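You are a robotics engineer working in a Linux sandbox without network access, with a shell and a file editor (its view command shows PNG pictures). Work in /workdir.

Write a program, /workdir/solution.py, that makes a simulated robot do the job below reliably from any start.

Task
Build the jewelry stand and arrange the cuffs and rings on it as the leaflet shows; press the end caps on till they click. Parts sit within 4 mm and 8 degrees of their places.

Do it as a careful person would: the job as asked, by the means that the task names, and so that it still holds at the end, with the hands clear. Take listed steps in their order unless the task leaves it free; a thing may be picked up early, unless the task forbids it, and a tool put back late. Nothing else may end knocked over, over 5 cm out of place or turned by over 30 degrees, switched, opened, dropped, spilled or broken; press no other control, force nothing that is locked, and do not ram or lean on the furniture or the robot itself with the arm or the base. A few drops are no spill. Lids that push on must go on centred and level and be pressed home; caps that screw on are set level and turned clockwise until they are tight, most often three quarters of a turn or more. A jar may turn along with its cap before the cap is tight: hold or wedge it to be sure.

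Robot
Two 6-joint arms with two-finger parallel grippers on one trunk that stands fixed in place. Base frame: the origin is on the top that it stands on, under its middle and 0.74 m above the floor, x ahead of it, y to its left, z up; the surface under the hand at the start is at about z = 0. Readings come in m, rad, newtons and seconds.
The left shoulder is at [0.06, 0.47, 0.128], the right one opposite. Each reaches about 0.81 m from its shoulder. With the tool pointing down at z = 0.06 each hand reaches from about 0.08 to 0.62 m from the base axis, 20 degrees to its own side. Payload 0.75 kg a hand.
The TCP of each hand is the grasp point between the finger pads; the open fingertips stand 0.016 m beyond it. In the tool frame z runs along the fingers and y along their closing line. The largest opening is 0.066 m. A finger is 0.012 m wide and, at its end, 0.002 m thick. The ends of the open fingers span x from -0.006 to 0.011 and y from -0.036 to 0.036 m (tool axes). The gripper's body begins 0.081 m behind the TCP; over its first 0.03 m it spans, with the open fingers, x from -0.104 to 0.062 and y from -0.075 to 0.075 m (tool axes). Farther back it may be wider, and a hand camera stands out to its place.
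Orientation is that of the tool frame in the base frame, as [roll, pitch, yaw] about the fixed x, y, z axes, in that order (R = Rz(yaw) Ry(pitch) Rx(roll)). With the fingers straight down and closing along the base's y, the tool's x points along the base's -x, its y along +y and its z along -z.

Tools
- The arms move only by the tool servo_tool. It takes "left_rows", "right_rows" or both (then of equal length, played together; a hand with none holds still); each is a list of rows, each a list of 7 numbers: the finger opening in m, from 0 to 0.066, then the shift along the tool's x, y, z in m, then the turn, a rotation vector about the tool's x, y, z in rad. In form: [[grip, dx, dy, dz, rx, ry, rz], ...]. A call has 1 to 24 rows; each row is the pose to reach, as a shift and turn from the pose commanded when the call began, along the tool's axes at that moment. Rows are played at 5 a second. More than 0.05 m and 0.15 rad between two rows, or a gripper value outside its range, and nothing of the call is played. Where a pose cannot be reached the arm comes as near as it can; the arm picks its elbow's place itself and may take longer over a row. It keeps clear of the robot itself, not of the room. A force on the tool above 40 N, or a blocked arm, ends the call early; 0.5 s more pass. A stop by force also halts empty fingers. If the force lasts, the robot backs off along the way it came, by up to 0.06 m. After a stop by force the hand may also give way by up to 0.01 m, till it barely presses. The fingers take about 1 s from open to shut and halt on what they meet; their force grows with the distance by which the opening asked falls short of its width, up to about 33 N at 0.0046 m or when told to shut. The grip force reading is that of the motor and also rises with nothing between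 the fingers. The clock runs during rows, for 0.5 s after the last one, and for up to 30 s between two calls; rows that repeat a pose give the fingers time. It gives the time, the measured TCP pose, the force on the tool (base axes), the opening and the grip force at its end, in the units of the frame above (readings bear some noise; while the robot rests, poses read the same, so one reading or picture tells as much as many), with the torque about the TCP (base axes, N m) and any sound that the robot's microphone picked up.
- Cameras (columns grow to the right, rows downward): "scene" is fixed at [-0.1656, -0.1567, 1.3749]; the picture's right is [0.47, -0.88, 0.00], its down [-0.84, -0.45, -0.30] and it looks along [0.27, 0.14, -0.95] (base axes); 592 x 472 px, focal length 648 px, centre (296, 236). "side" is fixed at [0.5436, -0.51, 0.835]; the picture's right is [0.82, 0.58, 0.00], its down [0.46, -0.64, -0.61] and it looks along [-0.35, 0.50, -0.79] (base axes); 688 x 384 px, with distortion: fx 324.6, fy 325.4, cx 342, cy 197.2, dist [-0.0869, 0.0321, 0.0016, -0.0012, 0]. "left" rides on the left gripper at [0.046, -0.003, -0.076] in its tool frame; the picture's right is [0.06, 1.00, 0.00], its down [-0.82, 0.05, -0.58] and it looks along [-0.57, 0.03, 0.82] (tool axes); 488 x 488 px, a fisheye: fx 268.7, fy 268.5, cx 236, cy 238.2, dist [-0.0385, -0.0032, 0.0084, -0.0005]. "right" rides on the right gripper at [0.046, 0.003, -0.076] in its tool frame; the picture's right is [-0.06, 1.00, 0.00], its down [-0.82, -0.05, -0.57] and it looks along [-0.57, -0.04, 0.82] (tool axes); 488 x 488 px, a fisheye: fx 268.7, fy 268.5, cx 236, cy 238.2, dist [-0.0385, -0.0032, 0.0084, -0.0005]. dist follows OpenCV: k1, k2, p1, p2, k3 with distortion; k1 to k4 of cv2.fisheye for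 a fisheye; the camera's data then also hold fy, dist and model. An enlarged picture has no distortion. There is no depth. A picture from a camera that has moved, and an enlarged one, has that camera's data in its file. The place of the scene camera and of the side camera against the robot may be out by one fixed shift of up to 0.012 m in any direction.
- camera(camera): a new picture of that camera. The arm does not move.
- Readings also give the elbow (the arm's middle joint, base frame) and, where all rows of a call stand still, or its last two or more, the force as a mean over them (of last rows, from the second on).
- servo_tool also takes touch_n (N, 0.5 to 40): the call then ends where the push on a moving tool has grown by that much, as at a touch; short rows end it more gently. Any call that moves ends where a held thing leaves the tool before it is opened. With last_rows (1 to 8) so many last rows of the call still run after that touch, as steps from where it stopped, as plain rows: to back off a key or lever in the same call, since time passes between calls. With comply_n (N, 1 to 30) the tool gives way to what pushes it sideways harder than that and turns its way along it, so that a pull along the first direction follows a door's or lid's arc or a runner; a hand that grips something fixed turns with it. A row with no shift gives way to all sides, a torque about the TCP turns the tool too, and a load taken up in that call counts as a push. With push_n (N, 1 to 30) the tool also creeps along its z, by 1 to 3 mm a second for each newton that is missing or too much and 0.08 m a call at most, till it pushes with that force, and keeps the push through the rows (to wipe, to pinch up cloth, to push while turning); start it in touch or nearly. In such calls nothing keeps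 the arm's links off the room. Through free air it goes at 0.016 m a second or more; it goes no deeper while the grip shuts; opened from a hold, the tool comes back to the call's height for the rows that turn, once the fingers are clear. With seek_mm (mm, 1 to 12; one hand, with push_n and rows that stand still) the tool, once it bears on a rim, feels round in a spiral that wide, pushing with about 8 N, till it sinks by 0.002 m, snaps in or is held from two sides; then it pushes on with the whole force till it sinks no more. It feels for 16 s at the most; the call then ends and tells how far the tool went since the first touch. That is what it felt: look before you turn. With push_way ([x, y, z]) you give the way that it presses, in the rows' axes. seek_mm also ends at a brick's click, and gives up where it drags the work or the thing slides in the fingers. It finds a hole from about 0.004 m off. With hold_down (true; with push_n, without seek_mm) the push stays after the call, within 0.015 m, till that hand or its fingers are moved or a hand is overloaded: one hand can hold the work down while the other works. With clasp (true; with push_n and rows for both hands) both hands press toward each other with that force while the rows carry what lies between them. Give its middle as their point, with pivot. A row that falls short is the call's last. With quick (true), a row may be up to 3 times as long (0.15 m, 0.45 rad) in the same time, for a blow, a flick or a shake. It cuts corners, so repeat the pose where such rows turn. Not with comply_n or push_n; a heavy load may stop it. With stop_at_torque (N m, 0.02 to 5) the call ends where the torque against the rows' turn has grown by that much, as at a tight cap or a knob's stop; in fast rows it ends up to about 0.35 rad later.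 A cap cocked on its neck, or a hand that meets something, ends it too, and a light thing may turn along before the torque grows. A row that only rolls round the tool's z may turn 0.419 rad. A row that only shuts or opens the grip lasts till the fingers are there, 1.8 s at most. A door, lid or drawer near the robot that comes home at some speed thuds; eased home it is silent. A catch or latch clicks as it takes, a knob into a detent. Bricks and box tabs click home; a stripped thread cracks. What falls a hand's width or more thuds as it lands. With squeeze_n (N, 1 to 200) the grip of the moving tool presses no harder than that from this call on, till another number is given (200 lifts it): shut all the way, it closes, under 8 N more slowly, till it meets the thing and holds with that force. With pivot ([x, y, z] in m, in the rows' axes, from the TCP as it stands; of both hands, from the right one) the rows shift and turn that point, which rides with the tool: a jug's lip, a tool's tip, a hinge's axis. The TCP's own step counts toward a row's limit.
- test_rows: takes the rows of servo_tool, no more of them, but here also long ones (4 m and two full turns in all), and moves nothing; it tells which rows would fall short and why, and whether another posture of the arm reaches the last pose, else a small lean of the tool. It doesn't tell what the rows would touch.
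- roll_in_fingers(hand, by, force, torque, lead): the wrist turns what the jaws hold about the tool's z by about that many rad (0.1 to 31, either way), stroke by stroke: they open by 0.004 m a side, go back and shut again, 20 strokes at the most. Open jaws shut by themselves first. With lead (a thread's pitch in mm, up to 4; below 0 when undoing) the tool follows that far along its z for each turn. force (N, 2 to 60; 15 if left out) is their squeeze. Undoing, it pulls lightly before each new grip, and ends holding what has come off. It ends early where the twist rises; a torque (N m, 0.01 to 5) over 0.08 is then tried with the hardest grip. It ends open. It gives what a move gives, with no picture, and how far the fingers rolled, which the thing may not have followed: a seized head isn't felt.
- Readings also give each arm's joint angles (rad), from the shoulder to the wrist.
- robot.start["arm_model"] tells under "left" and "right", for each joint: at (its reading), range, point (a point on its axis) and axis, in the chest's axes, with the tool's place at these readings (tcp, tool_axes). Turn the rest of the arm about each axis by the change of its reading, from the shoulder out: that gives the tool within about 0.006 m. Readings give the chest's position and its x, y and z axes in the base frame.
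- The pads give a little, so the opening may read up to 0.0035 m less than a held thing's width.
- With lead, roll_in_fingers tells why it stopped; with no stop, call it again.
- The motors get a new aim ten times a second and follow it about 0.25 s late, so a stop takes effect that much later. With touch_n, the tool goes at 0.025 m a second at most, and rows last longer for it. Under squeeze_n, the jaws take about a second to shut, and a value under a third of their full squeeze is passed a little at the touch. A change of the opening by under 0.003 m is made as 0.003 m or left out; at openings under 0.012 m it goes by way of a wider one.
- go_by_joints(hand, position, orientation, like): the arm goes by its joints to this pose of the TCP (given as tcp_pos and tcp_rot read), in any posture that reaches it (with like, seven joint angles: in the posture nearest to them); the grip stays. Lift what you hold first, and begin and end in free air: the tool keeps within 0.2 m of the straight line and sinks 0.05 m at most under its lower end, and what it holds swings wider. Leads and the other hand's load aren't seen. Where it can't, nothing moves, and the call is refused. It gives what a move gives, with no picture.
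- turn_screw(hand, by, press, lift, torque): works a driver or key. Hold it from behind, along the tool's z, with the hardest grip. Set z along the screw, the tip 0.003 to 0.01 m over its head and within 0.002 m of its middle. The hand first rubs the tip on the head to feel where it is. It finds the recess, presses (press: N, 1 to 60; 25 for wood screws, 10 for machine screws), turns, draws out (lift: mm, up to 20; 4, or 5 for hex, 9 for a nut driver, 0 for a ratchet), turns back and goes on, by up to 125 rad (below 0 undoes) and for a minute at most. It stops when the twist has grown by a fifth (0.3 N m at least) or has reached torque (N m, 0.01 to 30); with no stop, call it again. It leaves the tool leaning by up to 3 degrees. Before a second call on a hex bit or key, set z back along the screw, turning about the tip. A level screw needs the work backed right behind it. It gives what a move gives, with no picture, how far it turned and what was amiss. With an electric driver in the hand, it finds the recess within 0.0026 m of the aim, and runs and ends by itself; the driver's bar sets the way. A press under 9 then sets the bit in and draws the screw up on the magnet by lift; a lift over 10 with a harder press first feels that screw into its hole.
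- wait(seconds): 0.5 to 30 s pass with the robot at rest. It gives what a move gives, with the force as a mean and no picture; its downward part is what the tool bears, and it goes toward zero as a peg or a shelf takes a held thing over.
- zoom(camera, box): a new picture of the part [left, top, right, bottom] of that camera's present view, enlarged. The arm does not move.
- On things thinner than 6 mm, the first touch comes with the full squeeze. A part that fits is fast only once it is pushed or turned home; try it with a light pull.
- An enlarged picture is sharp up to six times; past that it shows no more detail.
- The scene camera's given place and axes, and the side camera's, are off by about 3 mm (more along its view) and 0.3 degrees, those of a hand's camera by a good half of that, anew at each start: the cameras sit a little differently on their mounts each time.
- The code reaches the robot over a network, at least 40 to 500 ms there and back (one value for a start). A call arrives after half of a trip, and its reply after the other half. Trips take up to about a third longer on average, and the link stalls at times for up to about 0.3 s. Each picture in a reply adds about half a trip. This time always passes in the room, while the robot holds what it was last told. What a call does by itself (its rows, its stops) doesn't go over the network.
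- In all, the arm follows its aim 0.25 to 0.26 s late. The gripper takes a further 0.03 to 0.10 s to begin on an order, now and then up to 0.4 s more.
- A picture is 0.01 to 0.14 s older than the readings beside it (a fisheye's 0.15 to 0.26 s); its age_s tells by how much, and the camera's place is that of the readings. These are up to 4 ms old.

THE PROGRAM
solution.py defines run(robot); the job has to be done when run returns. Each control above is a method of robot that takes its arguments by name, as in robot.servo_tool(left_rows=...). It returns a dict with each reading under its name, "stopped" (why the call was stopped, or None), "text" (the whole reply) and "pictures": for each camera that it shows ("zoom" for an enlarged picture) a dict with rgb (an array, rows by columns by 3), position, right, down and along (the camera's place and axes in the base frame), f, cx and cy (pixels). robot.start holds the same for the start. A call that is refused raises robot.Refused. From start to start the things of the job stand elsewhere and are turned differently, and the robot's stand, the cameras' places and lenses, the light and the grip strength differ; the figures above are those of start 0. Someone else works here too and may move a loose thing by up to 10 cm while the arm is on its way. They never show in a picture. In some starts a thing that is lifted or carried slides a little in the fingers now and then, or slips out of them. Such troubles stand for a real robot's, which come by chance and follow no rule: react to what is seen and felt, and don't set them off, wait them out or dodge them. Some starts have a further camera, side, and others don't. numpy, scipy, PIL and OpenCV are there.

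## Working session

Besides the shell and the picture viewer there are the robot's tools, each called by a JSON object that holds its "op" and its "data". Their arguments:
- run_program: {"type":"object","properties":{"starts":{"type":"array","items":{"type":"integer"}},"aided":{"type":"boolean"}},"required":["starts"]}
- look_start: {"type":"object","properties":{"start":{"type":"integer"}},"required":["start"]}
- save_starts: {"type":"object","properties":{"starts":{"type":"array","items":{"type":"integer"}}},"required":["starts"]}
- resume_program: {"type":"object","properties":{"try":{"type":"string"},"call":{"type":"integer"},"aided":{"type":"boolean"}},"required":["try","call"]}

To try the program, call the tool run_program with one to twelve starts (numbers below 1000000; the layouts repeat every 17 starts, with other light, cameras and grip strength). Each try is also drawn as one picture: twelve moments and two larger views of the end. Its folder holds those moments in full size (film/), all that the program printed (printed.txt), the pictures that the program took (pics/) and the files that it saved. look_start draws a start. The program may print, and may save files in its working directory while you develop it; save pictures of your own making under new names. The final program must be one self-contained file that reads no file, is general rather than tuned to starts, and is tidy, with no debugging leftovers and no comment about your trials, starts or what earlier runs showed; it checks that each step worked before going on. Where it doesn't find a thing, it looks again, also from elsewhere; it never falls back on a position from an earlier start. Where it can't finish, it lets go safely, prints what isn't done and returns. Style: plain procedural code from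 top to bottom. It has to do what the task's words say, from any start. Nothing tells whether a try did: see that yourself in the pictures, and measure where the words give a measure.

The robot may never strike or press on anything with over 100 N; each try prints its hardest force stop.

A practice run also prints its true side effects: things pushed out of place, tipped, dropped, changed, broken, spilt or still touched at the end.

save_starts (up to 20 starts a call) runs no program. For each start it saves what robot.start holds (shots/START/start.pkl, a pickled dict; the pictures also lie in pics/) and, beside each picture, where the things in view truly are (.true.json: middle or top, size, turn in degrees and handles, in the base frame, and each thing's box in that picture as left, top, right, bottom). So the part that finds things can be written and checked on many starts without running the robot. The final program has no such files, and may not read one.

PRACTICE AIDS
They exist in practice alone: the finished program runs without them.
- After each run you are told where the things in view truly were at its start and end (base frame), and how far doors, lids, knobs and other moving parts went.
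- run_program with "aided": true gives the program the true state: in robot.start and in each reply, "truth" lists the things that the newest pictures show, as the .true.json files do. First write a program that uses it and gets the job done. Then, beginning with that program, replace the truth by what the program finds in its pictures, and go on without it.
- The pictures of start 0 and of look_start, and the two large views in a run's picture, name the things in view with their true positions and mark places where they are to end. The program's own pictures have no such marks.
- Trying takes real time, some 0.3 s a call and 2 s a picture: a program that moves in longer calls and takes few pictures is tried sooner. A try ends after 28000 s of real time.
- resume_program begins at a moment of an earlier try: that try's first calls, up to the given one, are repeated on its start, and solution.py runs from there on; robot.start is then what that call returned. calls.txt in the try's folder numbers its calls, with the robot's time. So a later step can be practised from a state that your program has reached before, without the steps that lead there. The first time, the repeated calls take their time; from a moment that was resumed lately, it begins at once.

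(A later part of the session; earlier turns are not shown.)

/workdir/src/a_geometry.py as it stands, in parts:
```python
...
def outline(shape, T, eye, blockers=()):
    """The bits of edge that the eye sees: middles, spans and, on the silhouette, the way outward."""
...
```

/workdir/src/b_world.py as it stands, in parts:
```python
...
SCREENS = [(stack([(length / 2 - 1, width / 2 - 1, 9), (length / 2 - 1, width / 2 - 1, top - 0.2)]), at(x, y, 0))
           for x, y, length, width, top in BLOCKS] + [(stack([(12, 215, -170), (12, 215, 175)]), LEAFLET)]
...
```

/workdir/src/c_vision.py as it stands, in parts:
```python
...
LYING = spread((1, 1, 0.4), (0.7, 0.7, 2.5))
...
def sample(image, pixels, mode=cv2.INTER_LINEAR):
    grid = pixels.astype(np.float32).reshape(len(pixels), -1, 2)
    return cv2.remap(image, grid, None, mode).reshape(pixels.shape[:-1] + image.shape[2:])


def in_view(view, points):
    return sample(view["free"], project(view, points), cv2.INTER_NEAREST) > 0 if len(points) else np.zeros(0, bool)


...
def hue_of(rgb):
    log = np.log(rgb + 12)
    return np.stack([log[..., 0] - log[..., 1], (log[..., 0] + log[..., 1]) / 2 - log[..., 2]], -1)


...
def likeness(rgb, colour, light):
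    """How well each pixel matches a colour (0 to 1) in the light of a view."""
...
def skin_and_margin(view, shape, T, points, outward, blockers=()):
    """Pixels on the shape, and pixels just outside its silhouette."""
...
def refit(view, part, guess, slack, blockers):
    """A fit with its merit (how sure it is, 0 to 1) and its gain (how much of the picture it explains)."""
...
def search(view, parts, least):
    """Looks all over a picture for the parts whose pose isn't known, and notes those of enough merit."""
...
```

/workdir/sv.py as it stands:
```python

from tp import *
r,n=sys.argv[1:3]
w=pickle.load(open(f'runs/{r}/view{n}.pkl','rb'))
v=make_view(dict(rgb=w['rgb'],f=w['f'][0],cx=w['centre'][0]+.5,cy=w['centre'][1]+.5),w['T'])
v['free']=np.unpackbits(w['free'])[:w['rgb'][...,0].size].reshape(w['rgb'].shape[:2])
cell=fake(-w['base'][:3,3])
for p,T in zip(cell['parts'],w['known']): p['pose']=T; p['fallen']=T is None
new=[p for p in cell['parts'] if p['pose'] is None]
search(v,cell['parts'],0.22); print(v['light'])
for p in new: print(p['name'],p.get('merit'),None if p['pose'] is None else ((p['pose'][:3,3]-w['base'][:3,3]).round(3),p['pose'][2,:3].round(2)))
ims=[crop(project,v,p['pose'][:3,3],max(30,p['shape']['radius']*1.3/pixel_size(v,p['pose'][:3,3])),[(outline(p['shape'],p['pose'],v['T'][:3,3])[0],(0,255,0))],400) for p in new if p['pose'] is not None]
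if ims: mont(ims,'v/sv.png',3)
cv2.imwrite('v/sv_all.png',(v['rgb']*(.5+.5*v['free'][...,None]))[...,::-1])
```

```bash
cd /workdir && export OMP_NUM_THREADS=1 OPENBLAS_NUM_THREADS=1 && grep -a "found" runs/029_start1049/log.txt | cut -c1-200 | head -20; sed -n 45,110p runs/029_start1045/log.txt | cut -c1-230; cat >> sv.py <<'E'
for p in new:
    if p['pose'] is None: continue
    x=refit(v,p,p['pose'],LYING,SCREENS); pts,_,o=outline(p['shape'],x['pose'],v['T'][:3,3]); sk,mg=skin_and_margin(v,p['shape'],x['pose'],pts,o); c=sample(v['rgb'],sk)
    print({k:round(float(x[k]),2) for k in('support','weakest','length','merit')},likeness(c,p['colour'],v['light']).mean(),np.median(hue_of(c),0),np.median(c.mean(1))/v['light'][0],in_view(v,pts).mean())
E
python3 sv.py 029_start1038 191 2>&1 | grep -v WARN
```

```text
3    found velvet bar [-58.1 359.   25. ][-0. -0. -2.] m0.28 err[-0.1  0.  -0. ] tilt 0/20
3    found pink dish [-133.6  -59.1   22.1][ 0. -1.  1.] m0.50 err[ 0.4 -0.1  0.1] tilt 1/0
3    found teal cuff [ -88.7 -389.2   23.2][13. -0. 45.] m0.58 err[ 0.9 -0.8 -0.9] tilt 13/13
3    found green ring [-228.6 -127.7    4.5][-0.  0.  0.] m0.31 err[ 0.4  0.3 -0.5] tilt 0/0
3    found red ring [-181.8 -170.2   13.5][-0. -0.  0.] m0.41 err[ 0.2 -0.2 -0.5] tilt 0/0
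3    found walnut upright [-113.6  320.2   16.8][-39.  90. 140.] m0.59 err[ 0.4  0.2 -0.2] tilt 90/90
3    found walnut upright [  0.2 226.   26.9][89.  0. -0.] m0.43 err[ 1.2  1.  -3.1] tilt 89/87
3    found walnut cone [  74.8 -235.2   47. ][-0.  0.  0.] m0.45 err[-0.2 -0.2 -0. ] tilt 0/0
3    found walnut cone [  74.9 -180.    47. ][ 0.  0. -0.] m0.45 err[-0.1 -0.  -0. ] tilt 0/0
3    found gold cuff [ -68.6 -298.2   28.1][-0.  0. 32.] m0.44 err[ 0.4 -0.2 -0.9] tilt 0/0
3    found gold cap [-173.4  278.9   16. ][-0. -1. 49.] m0.64 err[ 0.6 -0.1 -0. ] tilt 1/0
3    found gold cap [-139.9  183.1   16. ][ -0.  -0. 165.] m0.59 err[ 0.1  0.1 -0. ] tilt 0/0
3    found gold ring [-138.7 -255.3   13.5][-0. -0.  0.] m0.57 err[ 0.3 -0.3 -0.5] tilt 0/0
3    found black cuff None m0.00 
3    found silver cuff [  17.5 -283.4   28.1][ -0.   0. 168.] m0.36 err[ 0.5 -0.4 -0.9] tilt 0/0
3    found silver ring [  92.5 -352.1   13.5][-0. -0. -0.] m0.34 err[-0.5 -0.1 -0.5] tilt 0/0
137    found black cuff None m0.00 
154    found black cuff None m0.00 
167    found black cuff None m0.00 
184    found black cuff None m0.00 
135 PLAN 67 walnut upright right cost 1.4 direct w36 tilts 20 20 0.5s
144     travel 69 r 9s q [ 66.  37.  51.  14.  79. 135.] miss [ 1.6  7.4 -5.6  3.6  2.6 -1.1] 
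145   look 71 r sup 0.82 len 0.63  corr [-2.1 -0.5  3.8] [-0.5 -1.6 -1. ] rest [-0.1  0.4  0.1  0.5  0.7 -2.2]
145   flip 71 walnut upright top 0.50 False
145   sight 71 walnut upright 0.54/0.53 0.64/0.61 0.54/0.53 0.58/0.56 0.48/0.45 moved [-0.  -0.  -0.4  0.1 -0.2  0.2] [-131.7  123.2   63.4][ -0.  -0. 108.] err[ 0.3  0.2 -0.6] tilt 0/0
146       glide 72 z138.3 miss [ 0.7 -0.7 -5.1 -7.7  1.5 -3. ] F [-0.3  0.2 -0.1] sag [ 0.  -3.1  0.5  0.1 -3.6  1.4] band [1.  1.1 0.9 1.  0.8 1.1]
148       glide 73 z138.3 miss [ 0.3  0.5 -1.9 -3.8 -0.2 -1.2] F [ 0.5  1.7 -0.6] sag [-0.2 -5.1  2.   0.9 -4.2  0.5] band [0.9 1.2 0.7 1.2 0.7 1.1]
149   look 75 r sup 0.80 len 0.59  corr [-0.1 -0.9  0.3] [ 0.   0.1 -0.2] rest [-0.   0.5  0.1  0.5  1.3 -2. ]
149   flip 75 walnut upright top 0.48 False
149   sight 75 walnut upright 0.55/0.53 0.64/0.59 0.55/0.53 0.60/0.58 0.49/0.44 moved [ 0.4  0.3 -0.3 -0.  -0.3 -0.2] [-131.3  123.5   63.1][ -0.   0. 108.] err[ 0.7  0.5 -0.9] tilt 0/0
151       glide 76 z81.9 miss [ 0.1  0.3 -1.1 -0.7  3.3  1.9] F [ 0.5  0.6 -0.2] sag [ 0.2 -6.4  3.1 -0.4 -4.9  1.8] band [1.  1.1 0.8 0.9 0.8 1. ]
152       glide 77 z78.9 miss [ 1.5  0.9  0.1  4.7 -4.7 -1.2] F [0.8 3.1 0.2] sag [ 0.5 -6.7  3.5  0.3 -2.8  2.1] band [1.  1.1 0.9 0.7 0.5 1. ]
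154       glide 78 z78.9 miss [-1.9  0.1  1.1  1.2 -1.1  2.4] F [-0.4  0.   0.3] sag [-0.6 -5.3  2.1  0.5 -2.2  1.8] band [0.9 1.1 0.8 0.8 0.6 1. ]
155       glide 79 z78.9 miss [-1.2 -1.1  1.3 -5.4 -0.5 -0.7] F [-1.4 -1.8 -1.1] sag [-1.4 -3.9  1.6  2.1 -4.4 -0.2] band [1.  1.1 0.8 1.  0.4 1. ]
156       glide 80 z78.9 miss [-0.4 -0.2  1.2  2.2  1.4  3.1] F [-0.2 -2.3 -1. ] sag [-1.2 -2.9  1.   1.  -4.7  1.3] band [1.  1.2 0.8 0.6 0.5 0.9]
157       glide 81 z78.9 miss [ 0.6  0.9 -0.8 -1.7  0.9 -4.6] F [ 1.3  2.  -0.2] sag [-1.3 -4.8  3.6  1.5 -5.6 -0.7] band [1.  1.1 0.7 0.4 0.6 0.6]
158       glide 82 z78.9 miss [ 0.6  1.2 -0.6  4.9  0.4 -4.5] F [2.6 3.8 1.6] sag [-1.1 -5.5  3.8  0.7 -3.3 -1.5] band [1.  1.1 0.7 0.4 0.4 0.7]
160       glide 83 z78.9 miss [-0.1 -1.7 -1.2 -9.7  1.8  2.6] F [ 0.5 -0.5 -0.9] sag [-0.9 -6.2  4.2  1.7 -6.5 -1.3] band [1.  1.1 0.7 0.4 0.4 0.7]
161     grip 0.0 -> 35.0 27.9
164       glide 85 z159.4 miss [-0.8 -0.9 -1.4 -5.9  2.4  3.3] F [-1.7 -3.7 -1.2] err[ 0.1  1.6 16.4] tilt 0/1
169     travel 86 r 5s q [ 37.  19.  86.  18.  64. 117.] miss [-5.4  0.6  2.5  4.1 -1.2 -8. ] 
170   look 88 r sup 0.83 len 0.39  corr [-1.3  1.5 -0.3] [-0.3  1.4  0.8] rest [ 0.2 -0.4 -0.3  1.  -0.9  0. ]
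170 SETBACK 88 the walnut upright isn't seen in the hand
170   inhand 88 0.37 0.39 0.44 slid [0. 0. 0. 0. 0. 0.] err[ 0.4 -0.3 16.7] tilt 1/1
173     grip 75.1 -> 66.1 0.1
183     travel 93 r 6s q [ 74.  25.  84.  20.  64. 109.] miss [ 3.  -4.7  8.8  1.  -4.5 -1. ] 
184   look 95 r sup 0.72 len 0.45  corr [-3.6 -4.2 -0. ] [ 0.3 -1.6 -0.4] rest [-0.1  0.4 -0.3  1.4  2.7 -0.2]
184   inhand 95 0.42 0.44 0.43 slid [-1.5  0.   2.7 -0.   0.2 -0. ] err[ 0.5  1.  13.1] tilt 1/1
184   aim  goal [0. 0. 0.] err[ 0.5  1.  13.1] tilt 1/1
186       glide 96 z77.5 miss [-0.9  3.1  8.1 17.1  0.8  0.7] F [0.1 0.2 5.1] sag [-0.6 -1.5  3.9 -1.9 -5.8  1.8] band [1.  1.3 1.  1.7 0.8 0.7]
187       glide 97 z77.5 miss [-0.8  3.   7.9 22.  -2.2 -3.2] F [-1.  -0.1  6.6] sag [-1.4  3.1  5.  -3.5 -3.5  1.2] band [1.1 1.5 1.1 1.9 0.5 0.7]
188       glide 98 z77.5 miss [-0.7  3.   7.9 22.  -2.2 -3.2] F [-1.2 -1.5  6.6] sag [-2.1  7.7  6.1 -5.  -1.2  0.6] band [1.1 1.7 1.1 2.2 1.2 0.8]
190       glide 99 z77.5 miss [-0.6  2.9  7.9 21.3 -1.5 -3.9] F [0.8 0.6 6.5] sag [-2.6 12.2  7.3 -6.6  0.8 -0.2] band [1.2 1.8 1.2 2.4 1.4 0.8]
191       glide 100 z77.5 miss [-0.5  2.9  7.9 21.3 -1.5 -3.9] F [ 0.   0.9 11.5] sag [-3.1 16.7  8.5 -8.2  2.7 -0.9] band [1.2 1.9 1.3 2.5 1.6 0.9]
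192       glide 101 z77.5 miss [-0.5  2.8  7.9 19.9 -0.3 -3.3] F [ 0.   0.3 10.9] sag [ -3.5  20.9  10.3 -10.1   3.7  -1.3] band [1.3 2.  1.3 2.5 1.7 0.9]
193       glide 102 z77.5 miss [ 0.3  2.5  7.5 16.9  3.5 -0.6] F [-1.1 -1.  13.8] sag [ -2.7  24.1  13.2 -13.1   2.5   0. ] band [1.2 2.1 1.5 2.5 1.6 0.9]
193 SETBACK 102 the right hand has met something
201     travel 105 r 4s q [ 75.  24.  83.  19.  65. 110.] miss [ 2.4 22.7  4.  -3.2  9.9  0.7] 
202   look 107 r sup 0.70 len 0.44  corr [ 0.5 -1.5 -0.5] [-0.3 -0.2  0.1] rest [-0.1  0.5 -0.4  1.   3.5  0.3]
202   inhand 107 0.45 0.58 0.45 slid [-6.3  0.1 12.1  0.1 -3.6  0. ] err[ 1.  -0.  -1.6] tilt 5/5
202   aim  goal [0. 0. 0.] err[ 1.  -0.  -1.6] tilt 5/5
204       glide 108 z90.6 miss [  3.1  -5.2  -5.9 -18.2  -7.8  -2.7] F [-0.3 -2.6  2.1] sag [-1.9 15.9  6.6 -7.2 -0.4 -1.2] band [1.  1.9 1.2 2.5 1.9 1. ]
205       glide 109 z90.6 miss [  1.6  -4.   -5.  -16.9  -5.    3.6] F [-0.9 -1.6 -0.6] sag [-1.1 14.8  3.6 -3.5 -1.7 -0.9] band [1.1 2.  1.3 2.5 1.8 1. ]
206       glide 110 z90.6 miss [ 1.2 -1.6 -4.5 -7.4 -1.4  0.8] F [0.7 1.4 0.8] sag [-0.3 13.1  1.5 -2.6 -0.6  0.4] band [1.2 2.  1.4 2.5 1.7 1. ]
207       glide 111 z90.6 miss [ 1.8 -1.1 -3.5 -4.1 -1.8  0.6] F [0.3 2.4 0. ] sag [ 0.9 11.6 -0.  -2.1  0.7  2.2] band [1.3 2.  1.5 2.5 1.8 1.2]
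209       glide 112 z90.6 miss [ 0.  -0.6 -1.5 -2.1  1.8  3. ] F [ 0.1 -0.3 -0.2] sag [ 1.3 10.9 -0.7 -2.9  0.6  4. ] band [1.3 2.1 1.5 2.4 1.8 1.4]
210       glide 113 z90.6 miss [  0.3  -1.7  -1.8 -10.7  -2.3  -0.6] F [-0.9 -1.5  0.3] sag [ 1.1 10.2 -1.1 -0.3 -1.2  1.9] band [1.3 2.1 1.6 2.1 1.8 1.2]
211       glide 114 z90.6 miss [-0.2  0.9  0.3  0.2 -0.1  2.7] F [ 0.1 -0.5  0.8] sag [ 0.8  9.2  0.9 -0.2 -2.2  2.2] band [1.3 2.1 1.5 2.1 1.9 1.2]
212   look 116 r sup 0.72 len 0.45  corr [-1.3 -2.5  1.2] [-0.1  0.2  0.2] rest [ 0.1  0.4 -0.4  1.8  4.4 -0.7]
212   aim  goal [0. 0. 0.] err[ 1.3  0.6 -2. ] tilt 0/1
213       glide 117 z89.1 miss [ 0.1 -1.6 -3.5 -7.6 -1.1 -0.5] F [-0.5 -2.4  0.5] sag [ 0.8  8.3 -1.4  1.  -1.3  1.8] band [1.3 2.1 1.4 2.1 1.8 1.2]
215       glide 118 z89.1 miss [-0.3  0.4  0.  -0.8  0.7  0.8] F [-0.7 -3.2 -1.2] sag [ 0.6  7.7 -0.4  0.9 -2.   1.6] band [1.3 2.1 1.3 2.1 1.8 1.2]
216       glide 119 z86.6 miss [-0.2  1.7 -2.2 -4.3  2.7 -4.4] F [ 0.1 -0.3  3.1] sag [ 0.2  4.4  2.3  0.9 -2.4 -0.6] band [1.4 2.1 1.5 2.1 1.8 1.4]
217       glide 120 z84.1 miss [-0.5 -1.4  0.4  1.2 -1.2  1.9] F [-1.2 -2.8  0.4] err[ 0.9  0.1 -1.2] tilt 0/1
218       glide 121 z81.6 miss [ 0.   5.1  2.4 14.   6.3 -5. ] F [0.9 3.6 5.2] err[ 1.2  1.  -1.6] tilt 1/0
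218   lower 121 -1.6 of 0 [-246.8   74.    53.4][ -0.  -1. 135.] err[ 1.2  1.  -1.6] tilt 1/0
220     grip 45.3 -> 45.2 0.2
222       glide 123 z139.3 miss [-0.1  0.2  1.   2.5 -4.3  2.7] F [-0.3 -1.1  0.6] 
223   look 125 r sup 0.74 len 0.47  corr [ 0.1  1.5 -0. ] [-0.2  0.4 -0. ] rest [ 0.2  0.1 -0.1  1.2  2.  -0.6]
223   flip 125 walnut upright top 0.81 False
223   sight 125 walnut upright 0.81/0.74 0.83/0.76 0.80/0.79 moved [-0.2 -0.2  0.1  0.1 -0.3  0.1] [-246.9   73.8   55. ][ -1.  -1. 135.] err[1.1 0.8 0. ] tilt 1/0
223 PUT walnut upright aside [-246.9   73.8   55. ][ -1.  -1. 135.]
231     travel 127 r 8s q [  0. -23.  94.   0. 110.   0.] miss [-3.7 -0.4 -3.2 -0.4  0.6 -2.3] 
231 search 139 0s
231 PLAN 139 walnut upright right cost 0.8 direct w16 tilts 11 10 0.7s
242     travel 141 r 12s q [84. 25. 70. -6. 78. 37.] miss [ 5.3 16.6 18.1  1.1 -5.2  5.3] 
(np.float64(80.0), array([0.04, 0.07], dtype=float32))
velvet bar 0.2891522966875274 (array([0.3 , 0.49, 0.02]), array([ 0., -0.,  1.]))
{'support': 0.58, 'weakest': 0.53, 'length': 0.41, 'merit': 0.29} 0.4930974856029939 [0.66 0.17] 0.843813133239746 1.0
```

```bash
cd /workdir && sed -n 110,240p runs/029_start1045/log.txt | grep -av "glide" | cut -c1-200; grep -a "black cuff" runs/029_start1049/log.txt | head -30 | cut -c1-200; python3 mont.py 2>&1 | tail -2; cat mont.py
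```

```text
242     travel 141 r 12s q [84. 25. 70. -6. 78. 37.] miss [ 5.3 16.6 18.1  1.1 -5.2  5.3] 
244   look 143 r sup 0.73 len 0.51  corr [-0.7 -4.1  2.6] [ 0.4 -0.3 -2.4] rest [-0.   0.   0.6  0.2  2.6 -2. ]
244   flip 143 walnut upright top 0.89 False
244   sight 143 walnut upright 0.71/0.50 0.72/0.51 0.71/0.50 0.72/0.51 0.72/0.48 moved [-0.6 -0.7  0.1 -0.4 -0.1 -0.2] [-247.5   73.1   55.1][ -0.  -0. 135.] err[0.5 0.1 0.1] tilt 0/0
253   look 152 r sup 0.70 len 0.51  corr [-0.2  0.4  0.1] [-0.1 -0.1 -0.4] rest [-0.1  0.1  0.7  0.3  2.  -1.8]
253   flip 152 walnut upright top 1.22 False
253   sight 152 walnut upright 0.70/0.44 0.70/0.43 0.70/0.43 0.70/0.43 0.73/0.53 moved [ 0.1 -0.1 -0.  -0.2  0.  -0.1] [-247.4   73.    55.1][ -0.  -0. 134.] err[0.6 0.  0.1] tilt 0/0
262     grip 0.0 -> 14.8 28.0
270     travel 160 r 6s q [47. 24. 77. -7. 74. 45.] miss [-2.7 -2.   2.5 -2.   1.   1.5] 
271   look 162 r sup 0.85 len 0.45  corr [ 1.1 -0.4  0.9] [-0.1 -0.5  0.7] rest [-0.1  0.1  0.1 -0.8  0.8 -1.2]
271   inhand 162 0.47 0.49 0.56 slid [ 0.5 -0.1  0.9 -0.  -0.  -0. ] err[-0.2  0.6 24.8] tilt 0/2
271   aim  goal [0. 0. 0.] err[-0.2  0.6 24.8] tilt 0/2
282   look 171 r sup 0.88 len 0.39  corr [-0.2 -0.8 -0.3] [ 0.1 -0.3 -0. ] rest [-0.2  0.3  0.1 -0.6  1.3 -0.8]
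282   aim  goal [0. 0. 0.] err[ 1.1 -0.6 21.6] tilt 0/0
283 SETBACK 172 the right hand has met something
286     grip 75.1 -> 66.1 0.0
297     travel 178 r 7s q [ 81.  25.  80.   2.  66. -13.] miss [ 7.7  0.9 11.2 10.7  0.2  2.2] 
298   look 180 r sup 0.65 len 0.24  corr [-5.6  8.3  0.4] [0.3 1.2 1.8] rest [-0.4 -0.8 -1.4  5.1 -6.5 -0.5]
298   inhand 180 0.38 0.43 0.41 slid [-0.5  0.1 -5.2 -0.  -0.4  0.1] err[ 0.7 -0.1 24.3] tilt 0/2
298   aim  goal [0. 0. 0.] err[ 0.7 -0.1 24.3] tilt 0/2
301 SETBACK 182 the right hand has met something
309     travel 185 r 4s q [ 81.  26.  79.   2.  67. -13.] miss [-6.9 25.1  1.2 -5.5 -2.7  1.1] 
310   look 187 r sup 0.69 len 0.23  corr [-0.3  5.7  0.7] [0.4 0.  0.7] rest [ -0.7  -0.5  -1.9   5.1 -10.5  -1.1]
310   inhand 187 0.36 0.77 0.37 slid [ 8.4 -0.1 11.1  0.  14.8 -0. ] err[ 0.4 -0.6 -1.9] tilt 16/16
310   aim  goal [0. 0. 0.] err[ 0.4 -0.6 -1.9] tilt 16/16
321   look 196 r sup 0.80 len 0.14  corr [ 0.2 -0.7 -1.7] [-0.8 -0.6 -0.8] rest [ 0.1  0.3 -0.8  1.5 -3.   1.2]
321   aim  goal [0. 0. 0.] err[ 0.8  1.3 -1.4] tilt 0/2
333   lower 206 -1.3 of 0 [-245.4   71.8   53.6][ -1.   0. 180.] err[ 0.6  0.8 -2.4] tilt 1/2
334     grip 24.8 -> 25.1 0.0
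338   look 210 r sup 0.81 len 0.39  corr [ 0.7 -6.1  2.1] [ 0.1  0.4 -1.4] rest [ 0.   0.2  0.8  0.1  2.9 -1. ]
338   flip 210 walnut upright top 1.10 False
338   sight 210 walnut upright 0.75/0.58 0.76/0.60 0.79/0.71 moved [-0.8 -3.   0.  -0.3  0.2 -0.2] [-246.2   68.8   54.9][ -1.  -0. 180.] err[-0.2  0.8 -0.1] tilt 1/0
338 PUT walnut upright aside [-246.2   68.8   54.9][ -1.  -0. 180.]
346     travel 212 r 8s q [  0. -23.  94.   0. 110.   0.] miss [-3.1 -8.2  1.7 -1.7  0.4 -0.1] 
346 search 224 0s
346 PLAN 224 walnut upright right cost 0.8 direct w16 tilts 11 10 0.8s
358     travel 226 r 12s q [ 81.  23.  74.   2.  74. -12.] miss [ 4.1 16.4  0.3  0.5 -2.3  0.7] 
359   look 228 r sup 0.77 len 0.42  corr [-0.1 -1.1 -1.2] [ 0.1  0.7 -0. ] rest [-0.1 -0.2  0.6  0.1  1.9  0.8]
359   flip 228 walnut upright top 0.90 False
359   sight 228 walnut upright 0.75/0.54 0.73/0.52 0.75/0.54 0.75/0.54 0.76/0.56 moved [-0.4 -0.7  0.1 -0.1  0.1 -0.1] [-246.6   68.2   55. ][ -0.  -0. 180.] err[-0.6  0.2  0. ] tilt 0/0
366   look 235 r sup 0.75 len 0.35  corr [-0.7  1.8  0.5] [0.1 0.  0.5] rest [-0.2 -0.2  0.1  0.8 -0.   0.1]
366   flip 235 walnut upright top 1.00 False
366   sight 235 walnut upright 0.76/0.57 0.77/0.57 0.78/0.64 moved [ 0.1 -0.1 -0.4 -0.1 -0.1  0. ] [-246.5   68.    54.7][ -0.  -0. 180.] err[-0.5  0.  -0.3] tilt 0/0
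377     grip 0.0 -> 14.8 27.9
386     travel 246 r 6s q [47. 24. 77. -7. 74. 45.] miss [-2.2  6.5 -7.6  3.1  0.4 -1. ] 
387   look 248 r sup 0.88 len 0.42  corr [ 1.4 -0.1  0.1] [-0.  -0.3 -0.1] rest [-0.1 -0.   0.1 -1.1  0.2 -0.1]
387   inhand 248 0.68 0.42 0.68 slid [ 0.3 -0.   0.2 -0.   1.1  0. ] err[ 0.5 -0.7 -0.3] tilt 1/0
387   aim  goal [0. 0. 0.] err[ 0.5 -0.7 -0.3] tilt 1/0
394   look 254 r sup 0.86 len 0.38  corr [ 0.5 -1.4  0.1] [-0.1 -0.1 -0.3] rest [-0.   0.1  0.4 -1.4  1.4 -0.2]
394   aim  goal [0. 0. 0.] err[ 0.4 -0.1  0.2] tilt 0/1
410   lower 268 -0.0 of 13 [ 36.3 -85.5  70.9][-0. -0. 90.] err[ 1.3 -0.5 -0.1] tilt 1/0
411     grip 24.8 -> 25.1 0.0
415   look 272 r sup 0.89 len 0.46  corr [1.2 0.2 0.7] [0.1 0.  0.3] rest [-0.1  0.   0.1 -2.   0.8 -0.7]
415   flip 272 walnut upright seated 0.92 False
415   sight 272 walnut upright 0.72/0.54 0.73/0.55 0.72/0.54 0.73/0.55 0.71/0.59 moved [-1.   0.2 -0.1 -0.2  0.1 -0.1] [ 35.3 -85.4  70.9][-0. -0. 90.] err[ 0.3 -0.4 -0.1] tilt 0/0
415 PUT walnut upright seated [ 35.3 -85.4  70.9][-0. -0. 90.]
415 PLAN 272 walnut upright left cost 4.3 direct w36 tilts 39 50 0.2s
422     travel 274 r 7s q [  0. -23.  94.   0. 110.   0.] miss [ 2.7 -3.  -4.   3.8 -3.   2.3] 
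3    found black cuff None m0.00 
137    found black cuff None m0.00 
154    found black cuff None m0.00 
167    found black cuff None m0.00 
184    found black cuff None m0.00 
205    found black cuff None m0.00 
220    found black cuff None m0.00 
237    found black cuff None m0.00 
252    found black cuff [-228.3 -218.    18.8][ -0.  -0. 150.] m0.46 err[-0.3 -0.  -1.2] tilt 0/0
819 PLAN 478 black cuff right cost 1.5 direct w56 tilts 20 20 0.1s
832   sight 482 black cuff 0.81/0.78 moved [ 0.3 -0.1  0.3  0.   0.1 -0.3] [-227.9 -218.1   19.1][  0.  -0. 150.] err[ 0.1 -0.2 -0.9] tilt 0/0
834   sight 485 black cuff 0.81/0.77 moved [-0.   0.2  0.1 -0.1 -0.1 -0.1] [-228.  -218.    19.2][  0.  -0. 149.] err[ 0.1  0.  -0.8] tilt 0/0
882   sight 519 black cuff 0.71/0.68 moved [ 1.3  0.2 -0.1 -0.   0.  -0.3] [ 36.  -17.4  88.4][ -0.   0. -90.] err[-1.  -0.4 -0.6] tilt 0/3
882 PUT black cuff seated [ 36.  -17.4  88.4][ -0.   0. -90.]
1463   roll black cuff 6 -7 err[-0.5 -0.1 -0.4] tilt 7/3 [-28, -17, -7, -1, -1, 0, -8, -20, -38, -57, -75, -90]
1463   inspect black cuff False 0.80/0.76/8 0.66/0.57/7 0.69/0.63/6 0.65/0.61/6 0.74/0.69/8 0.65/0.60/6 0.65/0.59/5 0.65/0.62/6 [2.  0.9 0.2] err[-0.5 -0.1 -0.4] tilt 7/3
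1463 PLAN 926 a STR - black cuff [ 37.  -17.1  88.7][  7.  -0. -90.]
1476   sight 930 black cuff 0.66/0.56 moved [ 0.2 -0.3  0.1  0.1  0.   0.1] [ 37.2 -17.4  88.8][  7.  -0. -90.] err[-0.3 -0.4 -0.3] tilt 7/3
1479   sight 933 black cuff 0.64/0.54 0.72/0.67 0.65/0.62 moved [-0.  -0.1  0.1  0.  -0.  -0.1] [ 37.2 -17.5  88.9][  7.  -0. -90.] err[-0.3 -0.5 -0.1] tilt 7/3
1504   sight 955 black cuff 0.68/0.65 moved [ 2.4  0.4 -0.1  0.   0.  -0.1] [ 37.5 -17.6  88.4][ -0.   0. -90.] err[-0.5 -0.6 -0.6] tilt 0/2
1504 PUT black cuff seated [ 37.5 -17.6  88.4][ -0.   0. -90.]
1605   roll black cuff 6 -7 err[-0.5  0.4 -0.3] tilt 7/1 [-30, -19, -10, -4, -1, -1, -6, -17, -35, -55, -73, -87]
1605   inspect black cuff False 0.80/0.76/8 0.73/0.66/7 0.69/0.65/6 0.67/0.59/6 0.72/0.67/8 0.63/0.60/6 0.63/0.58/5 0.65/0.60/6 [3.  0.4 0.2] err[-0.5  0.4 -0.3] tilt 7/1
1605 PLAN 1018 a STR - black cuff [ 38.  -17.6  88.7][  7.  -0. -90.]
1618   sight 1022 black cuff 0.66/0.62 moved [-0.3 -0.1 -0.1 -0.   0.  -0.4] [ 37.7 -17.7  88.6][  7.  -0. -90.] err[-0.8  0.3 -0.4] tilt 7/1
1621   sight 1025 black cuff 0.66/0.64 moved [ 0.1 -0.1 -0.1  0.1  0.   0. ] [ 37.8 -17.8  88.5][  7.  -0. -90.] err[-0.7  0.2 -0.5] tilt 7/1
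1654   sight 1054 black cuff 0.70/0.68 moved [ 1.7  0.  -0.1 -0.   0.  -0.1] [ 37.6 -18.5  88.4][  0.  -0. -90.] err[-0.4 -0.5 -0.6] tilt 0/1
1654 PUT black cuff seated [ 37.6 -18.5  88.4][  0.  -0. -90.]
1757   roll black cuff 6 -7 err[-0.1  0.2 -0.2] tilt 7/2 [-34, -22, -12, -6, -1, 0, -7, -21, -40, -58, -77, -91]
1757   inspect black cuff False 0.80/0.76/8 0.71/0.63/7 0.71/0.67/6 0.65/0.61/6 0.71/0.67/8 0.64/0.62/6 0.64/0.57/5 0.65/0.59/6 [3.4 0.1 0.3] err[-0.1  0.2 -0.2] tilt 7/2
                      ~~~~~~~~^^^
IndexError: list index out of range
import sys
from PIL import Image
def mont(files, out, cols=3, scale=1.0):
    ims=[Image.open(f).convert('RGB') if isinstance(f,str) else Image.fromarray(f) for f in files]
    ims=[im.resize((int(im.width*scale),int(im.height*scale)),Image.LANCZOS) for im in ims]
    w=max(i.width for i in ims);h=max(i.height for i in ims)
    rows=(len(ims)+cols-1)//cols
    W=Image.new('RGB',(w*min(cols,len(ims)),h*rows))
    for i,im in enumerate(ims): W.paste(im,((i%cols)*w,(i//cols)*h))
    W.save(out)
if __name__=='__main__':
    mont(sys.argv[4:],sys.argv[1],int(sys.argv[2]),float(sys.argv[3]))
```

```bash
cd /workdir && export OMP_NUM_THREADS=1 OPENBLAS_NUM_THREADS=1 && cat ev.py st.py; python3 ev.py 029 | cut -c1-420; grep -a "inspect velvet\|inspect walnut up" runs/029_start1049/log.txt | sed 's/True.*\] err/err/' | cut -c1-200 | head -3;  grep -a "inspect velvet" runs/029_start1049/log.txt | grep -ao "\[.*" 
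```

```text
import sys,glob,pickle,numpy as np
N={'gold cuff':(35,54,93),'silver cuff':(35,18,93),'black cuff':(35,-18,93),'teal cuff':(35,-54,93),'bar':(35,0,98)}
for a in sys.argv[1:]:
  for r in sorted(glob.glob(f'/workdir/runs/{a}*')):
    fs=sorted(glob.glob(r+'/ov/[0-9]*.pkl'),key=lambda f:int(f.split('/')[-1][:-4]))
    last={}
    for f in fs[-4:]:
        d=pickle.load(open(f,'rb')); T=d['truth']
        if not T: continue
        T=T['things'] if isinstance(T,dict) else T
        for t in T:
            c=(np.array(t['centre'])-d['O'])*1e3
            if c[2]>60: last[t['name']+('' if 'cuff' in t['name'] or 'bar' in t['name'] else '+-'[int(c[1]<0)])]=(c,t)
    print(r.split('/')[-1],' '.join('%s%s[%.0f,%.0f,%.0f]t%s'%(k[:3],k[-3:],c[0]-35,c[1]-round(c[1]/18)*18 if 'cuff' in k or 'bar' in k else c[1]-86*np.sign(c[1]),c[2],t.get('tilt')) for k,(c,t) in sorted(last.items(),key=lambda x:x[0][::-1])))
print(t)
import sys,re,glob
for a in sys.argv[1:]:
  for d in sorted(glob.glob('/workdir/runs/%s*'%a)):
    out=[]; cur=None
    for l in open(d+'/log.txt'):
        w=l.split()
        if len(w)<2: continue
        if w[1]=='PLAN': cur=[w[4][:3]+w[5][0].upper()+('*' if 'VIA' in l else '')+'@'+w[2]+':']; out.append(cur)
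        elif w[1]=='lower' and cur is not None: cur.append('%.0f'%float(w[3]))
        elif w[1]=='pressed': cur.append('P'+w[2][0]+re.findall(r'(\d+):\[',l)[-2])
        elif w[1]=='PRESS': cur=['press@'+w[2]+':']; out.append(cur)
        elif w[1]=='inspect' and 'False' in l: out.append(['\n   '+' '.join(w[1:])+'\n  '])
        elif w[1]=='PUT' and 'loose' in l: cur.append('LOOSE')
        elif w[1] in('SETBACK','CRASH'): out.append(['\n   '+' '.join(w[1:])[:130]+'\n  '])
        elif w[1]=='REPLY' and "['heard: snap']" not in l and "None ['hardest" not in l: out.append(['\n   '+' '.join(w[1:])[:150]+'\n  '])
        elif 'LOST' in l: out.append(['LOST@'+w[2]])
        elif w[1]=='search' and w[0]!='4' and not (out and out[-1][0][:4] in('none',) ): out.append(['s'+w[2]])
        elif w[1]=='found' and 'None' in l and (not out or 'none' not in out[-1][0]): out.append(['none:'+w[2]+w[3]])
        elif w[1]=='END': out.append([' '.join(w)])
    print(d.split('/')[-1],' '.join(c[0]+','.join(c[1:]) for c in out))
029_start1037 braap+[1,-2,137]t179 walht+[1,-2,71]t1 braap-[1,-1,123]t0 walht-[1,-1,71]t0 velbar[-0,-2,98]t15
029_start1038 walht+[-0,1,71]t0 walht-[-1,1,71]t0
029_start1042 braap+[-0,0,123]t0 walht+[-0,0,71]t0 braap-[-0,0,123]t0 walht-[-0,0,71]t0 goluff[-2,1,93]t3 blauff[-2,1,93]t3 teauff[-1,1,93]t3 siluff[-1,-2,93]t3 velbar[-0,1,98]t15
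029_start1045 braap+[-0,0,123]t0 walht+[-0,0,71]t0 braap-[-0,0,123]t0 walht-[-0,0,71]t0 goluff[2,0,93]t2 blauff[1,-2,93]t3 teauff[1,1,93]t3 siluff[2,0,93]t3 velbar[-0,-1,98]t14
029_start1047 braap+[-0,0,123]t0 walht+[-0,0,71]t0 braap-[-0,1,123]t0 walht-[-0,1,71]t0 goluff[-0,0,93]t1 blauff[1,-1,93]t1 teauff[1,-2,93]t11 siluff[-0,2,93]t0 velbar[-0,1,98]t45
029_start1049 braap+[-1,0,123]t0 walht+[-1,0,71]t0 braap-[-0,0,123]t0 walht-[-0,0,71]t0 goluff[2,0,93]t3 blauff[3,-0,93]t1 teauff[1,-2,93]t3 siluff[3,1,93]t0 velbar[-0,1,98]t15
029_start1050 braap+[-1,0,123]t0 walht+[-1,0,71]t0 braap-[-0,0,123]t0 walht-[-0,0,71]t0 goluff[-0,-1,93]t3 blauff[1,0,93]t3 teauff[1,-1,93]t3 siluff[1,0,93]t3 velbar[-1,-1,98]t15
029_start1052 braap+[-0,0,123]t0 walht+[-0,0,71]t0 braap-[-0,0,123]t0 walht-[-0,0,71]t0 goluff[2,0,93]t3 blauff[2,1,93]t3 teauff[1,0,93]t3 siluff[2,-1,93]t3 velbar[-0,0,98]t75
{'name': 'brass end cap', 'centre': [0.41, 0.146, 0.123], 'size': [0.022, 0.042, 0.014], 'yaw': 89.0, 'tilt': 0, 'foot_top_z': [0.116, 0.13]}
1463   inspect walnut upright err[ 0.4 -0.6 -0.3] tilt 0/0
1463   inspect walnut upright err[ 0.8  0.2 -0.1] tilt 0/0
1463   inspect velvet bar err[ 1.2 -1.  -0.2] tilt 0/15
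[ 1.2  0.  -0.2] err[ 1.2 -1.  -0.2] tilt 0/15
[ 1.1 -0.7 -0.1] err[ 0.1 -1.7 -0.1] tilt 0/13
[ 1.3 -0.5 -0.2] err[ 1.3 -1.5 -0.2] tilt 0/15
[ 1.1 -1.7 -0. ] err[ 1.1 -2.7 -0. ] tilt 0/15
```

```bash
cd /workdir && cat > cs.py <<'E'
import sys,re,glob,numpy as np
np.set_printoptions(precision=1,suppress=True,linewidth=200)
def vec(s): return np.array([float(x) for x in s.split()])
rows=[]
for a in sys.argv[1:]:
  for d in sorted(glob.glob('/workdir/runs/%s*'%a)):
    L=open(d+'/log.txt').read().split('\n')
    for i,l in enumerate(L):
        if ' PUT ' in l and 'cuff seated' in l:
            j=i
            while ' PLAN ' not in L[j]: j-=1
            seg=L[j:i]; aim=[x for x in seg if '  aim ' in x][-1]; si=[x for x in seg if ' sight ' in x][-1]
            k=seg.index(aim); gl=[x for x in seg[k:] if 'glide' in x and 'sag' in x]
            miss=vec(re.search(r'miss \[(.*?)\]',gl[-1])[1])[:3] if gl else np.zeros(3)
            goal=vec(re.search(r'goal \[(.*?)\]',aim)[1]); e=vec(re.search(r'err\[(.*?)\]',aim)[1])
            mv=vec(re.search(r'moved \[(.*?)\]',si)[1]); pos=vec(re.findall(r'\[(.*?)\]',si)[1]); e2=vec(re.search(r'err\[(.*?)\]',si)[1])
            true=pos[0]-35-e2[0]
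            print(d[-13:],l.split()[2][:3],'STR' if 'STR' in L[j] else L[j].split()[5][0]+L[j].split()[-2],'goal %.1f'%goal[0],'err %.1f'%e[0],'miss %.1f'%miss[0],'moved %.1f'%mv[0],'seen %.1f'%(pos[0]-35),'true %.1f'%true,si.split('tilt')[1])
            rows.append((goal[0],e[0],miss[0],mv[0],pos[0]-35,true))
R=np.array(rows); np.set_printoptions(precision=2); print(R.mean(0),R.std(0))
E
python3 cs.py 028 029
```

```text
028_start1022 gol r30 goal 0.1 err 0.5 miss 0.6 moved 1.3 seen 2.0 true 2.0  0/3
028_start1022 sil l20 goal 0.1 err 0.3 miss 0.0 moved 1.3 seen 1.6 true 2.0  0/4
028_start1022 bla r30 goal 0.1 err -0.1 miss -0.8 moved 1.0 seen 0.2 true 1.0  0/4
028_start1022 tea r10 goal 0.1 err -0.0 miss 0.3 moved 1.4 seen 1.7 true 3.0  0/5
028_start1025 gol l10 goal 0.1 err -0.3 miss -0.2 moved 0.3 seen 0.2 true 0.0  0/4
028_start1025 sil r30 goal 0.3 err 0.1 miss 1.4 moved -2.4 seen -0.5 true -0.9  1/9
028_start1025 bla r30 goal 0.4 err -0.3 miss 1.1 moved 0.9 seen 2.5 true 3.0  0/4
028_start1025 tea r20 goal 0.4 err 0.3 miss 0.7 moved -0.5 seen 0.6 true 0.0  0/13
028_start1035 gol l0 goal -0.1 err -0.0 miss 0.0 moved 1.1 seen 1.1 true 1.0  0/4
028_start1035 sil l10 goal -0.1 err 0.1 miss -0.1 moved 1.6 seen 1.5 true 2.0  0/4
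028_start1035 bla l10 goal -0.1 err -0.3 miss 0.3 moved 0.7 seen 0.9 true 1.0  0/3
028_start1035 tea r20 goal -0.1 err 0.1 miss -0.4 moved 1.4 seen 0.9 true 1.0  0/3
028_start1035 bla STR goal 0.3 err 0.3 miss 0.0 moved 2.1 seen 2.4 true 2.0  0/3
028_start1035 bla STR goal 0.4 err 0.6 miss 0.4 moved 2.0 seen 2.9 true 3.1  0/2
028_start1036 gol r20 goal 0.2 err -0.2 miss 0.7 moved -1.9 seen -1.0 true -1.0  0/4
028_start1036 sil r10 goal 0.2 err 0.4 miss -0.2 moved -1.5 seen -1.5 true -1.0  0/4
028_start1036 bla r10 goal 0.2 err 0.6 miss 0.0 moved -1.6 seen -2.0 true -2.0  0/2
028_start1036 tea r10 goal 0.2 err 0.1 miss -0.2 moved 1.8 seen 1.7 true 0.9  0/7
028_start1036 gol STR goal 0.2 err 0.3 miss 0.3 moved -1.6 seen -1.1 true -0.7  3/0
028_start1036 sil STR goal 0.2 err 0.2 miss -0.3 moved -1.1 seen -1.2 true -1.8  3/3
028_start1036 bla STR goal 0.2 err 0.5 miss 0.5 moved -2.1 seen -1.4 true -1.8  3/9
028_start1036 tea STR goal -0.0 err 1.6 miss 0.2 moved -0.9 seen -0.7 true -2.0  0/4
028_start1036 gol STR goal 0.0 err 1.0 miss 0.2 moved 0.9 seen 1.2 true 1.0  0/0
028_start1036 sil STR goal 0.0 err 0.1 miss -0.5 moved -0.5 seen -1.0 true -1.6  5/10
028_start1036 bla STR goal 0.0 err 0.7 miss -0.2 moved 0.9 seen 0.8 true -0.0  0/4
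028_start1036 sil STR goal 0.1 err 0.1 miss -0.2 moved 1.8 seen 1.7 true 0.0  0/4
028_start1036 bla STR goal 0.1 err 0.8 miss 0.4 moved 1.5 seen 2.0 true 2.0  0/1
029_start1042 gol l0 goal 0.1 err -0.2 miss 0.0 moved -1.5 seen -1.6 true -2.0  0/4
029_start1042 sil r30 goal 0.1 err 0.8 miss -0.9 moved -0.6 seen -1.4 true -1.0  0/4
029_start1042 bla r30 goal 0.1 err 0.0 miss 0.6 moved -2.6 seen -1.9 true -2.0  0/3
029_start1042 tea r20 goal 0.1 err 0.5 miss 0.3 moved -1.7 seen -1.3 true -1.0  0/3
029_start1045 gol r20 goal -0.5 err -0.5 miss 0.8 moved 0.9 seen 1.2 true 2.0  0/2
029_start1045 sil r20 goal -0.4 err -0.9 miss 0.1 moved 1.6 seen 1.4 true 2.0  0/3
029_start1045 bla r10 goal -0.3 err -0.6 miss -0.1 moved 1.0 seen 0.6 true 1.0  0/3
029_start1047 gol l10 goal 0.5 err -0.2 miss 0.0 moved -0.1 seen 0.7 true 0.0  0/1
029_start1047 sil r30 goal 0.5 err 0.7 miss 0.5 moved -0.3 seen 0.7 true 0.0  0/0
029_start1047 bla r20 goal 0.4 err 0.5 miss 0.0 moved -0.2 seen 0.3 true 1.0  0/1
029_start1047 tea r10 goal 0.4 err 0.3 miss 0.0 moved 1.0 seen 1.3 true 1.0  0/4
029_start1047 tea STR goal 0.6 err -0.5 miss 0.0 moved 0.1 seen 0.6 true 2.0  0/12
029_start1047 bla STR goal 0.8 err 0.3 miss 0.1 moved -1.3 seen -0.3 true 0.0  0/9
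029_start1047 tea STR goal 0.6 err 0.7 miss 0.4 moved 0.4 seen 1.5 true 1.0  0/3
029_start1047 bla STR goal 0.9 err 0.7 miss 0.2 moved 0.0 seen 1.0 true 0.0  0/0
029_start1047 tea STR goal 0.5 err -0.7 miss 1.0 moved -0.8 seen 0.8 true 1.0  0/11
029_start1049 gol l10 goal 0.1 err -0.5 miss 0.2 moved 1.8 seen 2.0 true 2.0  0/4
029_start1049 sil r20 goal 0.1 err 0.5 miss 2.2 moved -0.2 seen 2.2 true 2.1  1/0
029_start1049 bla r20 goal 0.1 err 0.4 miss -0.4 moved 1.3 seen 1.0 true 2.0  0/3
029_start1049 tea r10 goal 0.1 err 0.2 miss 0.2 moved 0.9 seen 1.2 true 2.0  0/3
029_start1049 bla STR goal 0.6 err 0.1 miss -0.5 moved 2.4 seen 2.5 true 3.0  0/2
029_start1049 tea STR goal 0.4 err -1.2 miss -0.5 moved 0.4 seen 0.3 true 1.0  0/15
029_start1049 bla STR goal 0.6 err -0.5 miss 0.3 moved 1.7 seen 2.6 true 3.0  0/1
029_start1049 tea STR goal 0.6 err 0.3 miss 0.0 moved 0.9 seen 1.2 true 1.0  0/3
029_start1049 bla STR goal 0.7 err 0.1 miss 0.3 moved 1.7 seen 2.6 true 3.0  0/1
029_start1050 gol l40 goal -0.3 err 0.6 miss 0.0 moved 1.1 seen 0.8 true -0.0  0/4
029_start1050 sil l10 goal -0.3 err 0.2 miss 0.0 moved 2.0 seen 1.7 true 1.0  0/3
029_start1050 bla r30 goal -0.3 err 0.6 miss 0.6 moved 0.6 seen 0.9 true 1.0  0/3
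029_start1050 tea r20 goal -0.3 err -0.3 miss 0.0 moved 1.2 seen 0.9 true 1.0  0/3
029_start1052 gol l0 goal 0.0 err 0.4 miss 0.0 moved 1.4 seen 1.9 true 2.1  0/4
029_start1052 sil l10 goal 0.0 err 0.1 miss 0.1 moved 1.9 seen 2.1 true 2.1  0/4
029_start1052 bla l10 goal 0.0 err 0.1 miss 0.0 moved 1.5 seen 1.6 true 2.0  0/3
029_start1052 tea r20 goal 0.0 err 0.1 miss 0.0 moved 1.0 seen 1.1 true 1.0  0/3
[0.17 0.16 0.16 0.42 0.76 0.78] [0.3  0.48 0.5  1.29 1.27 1.45]
```

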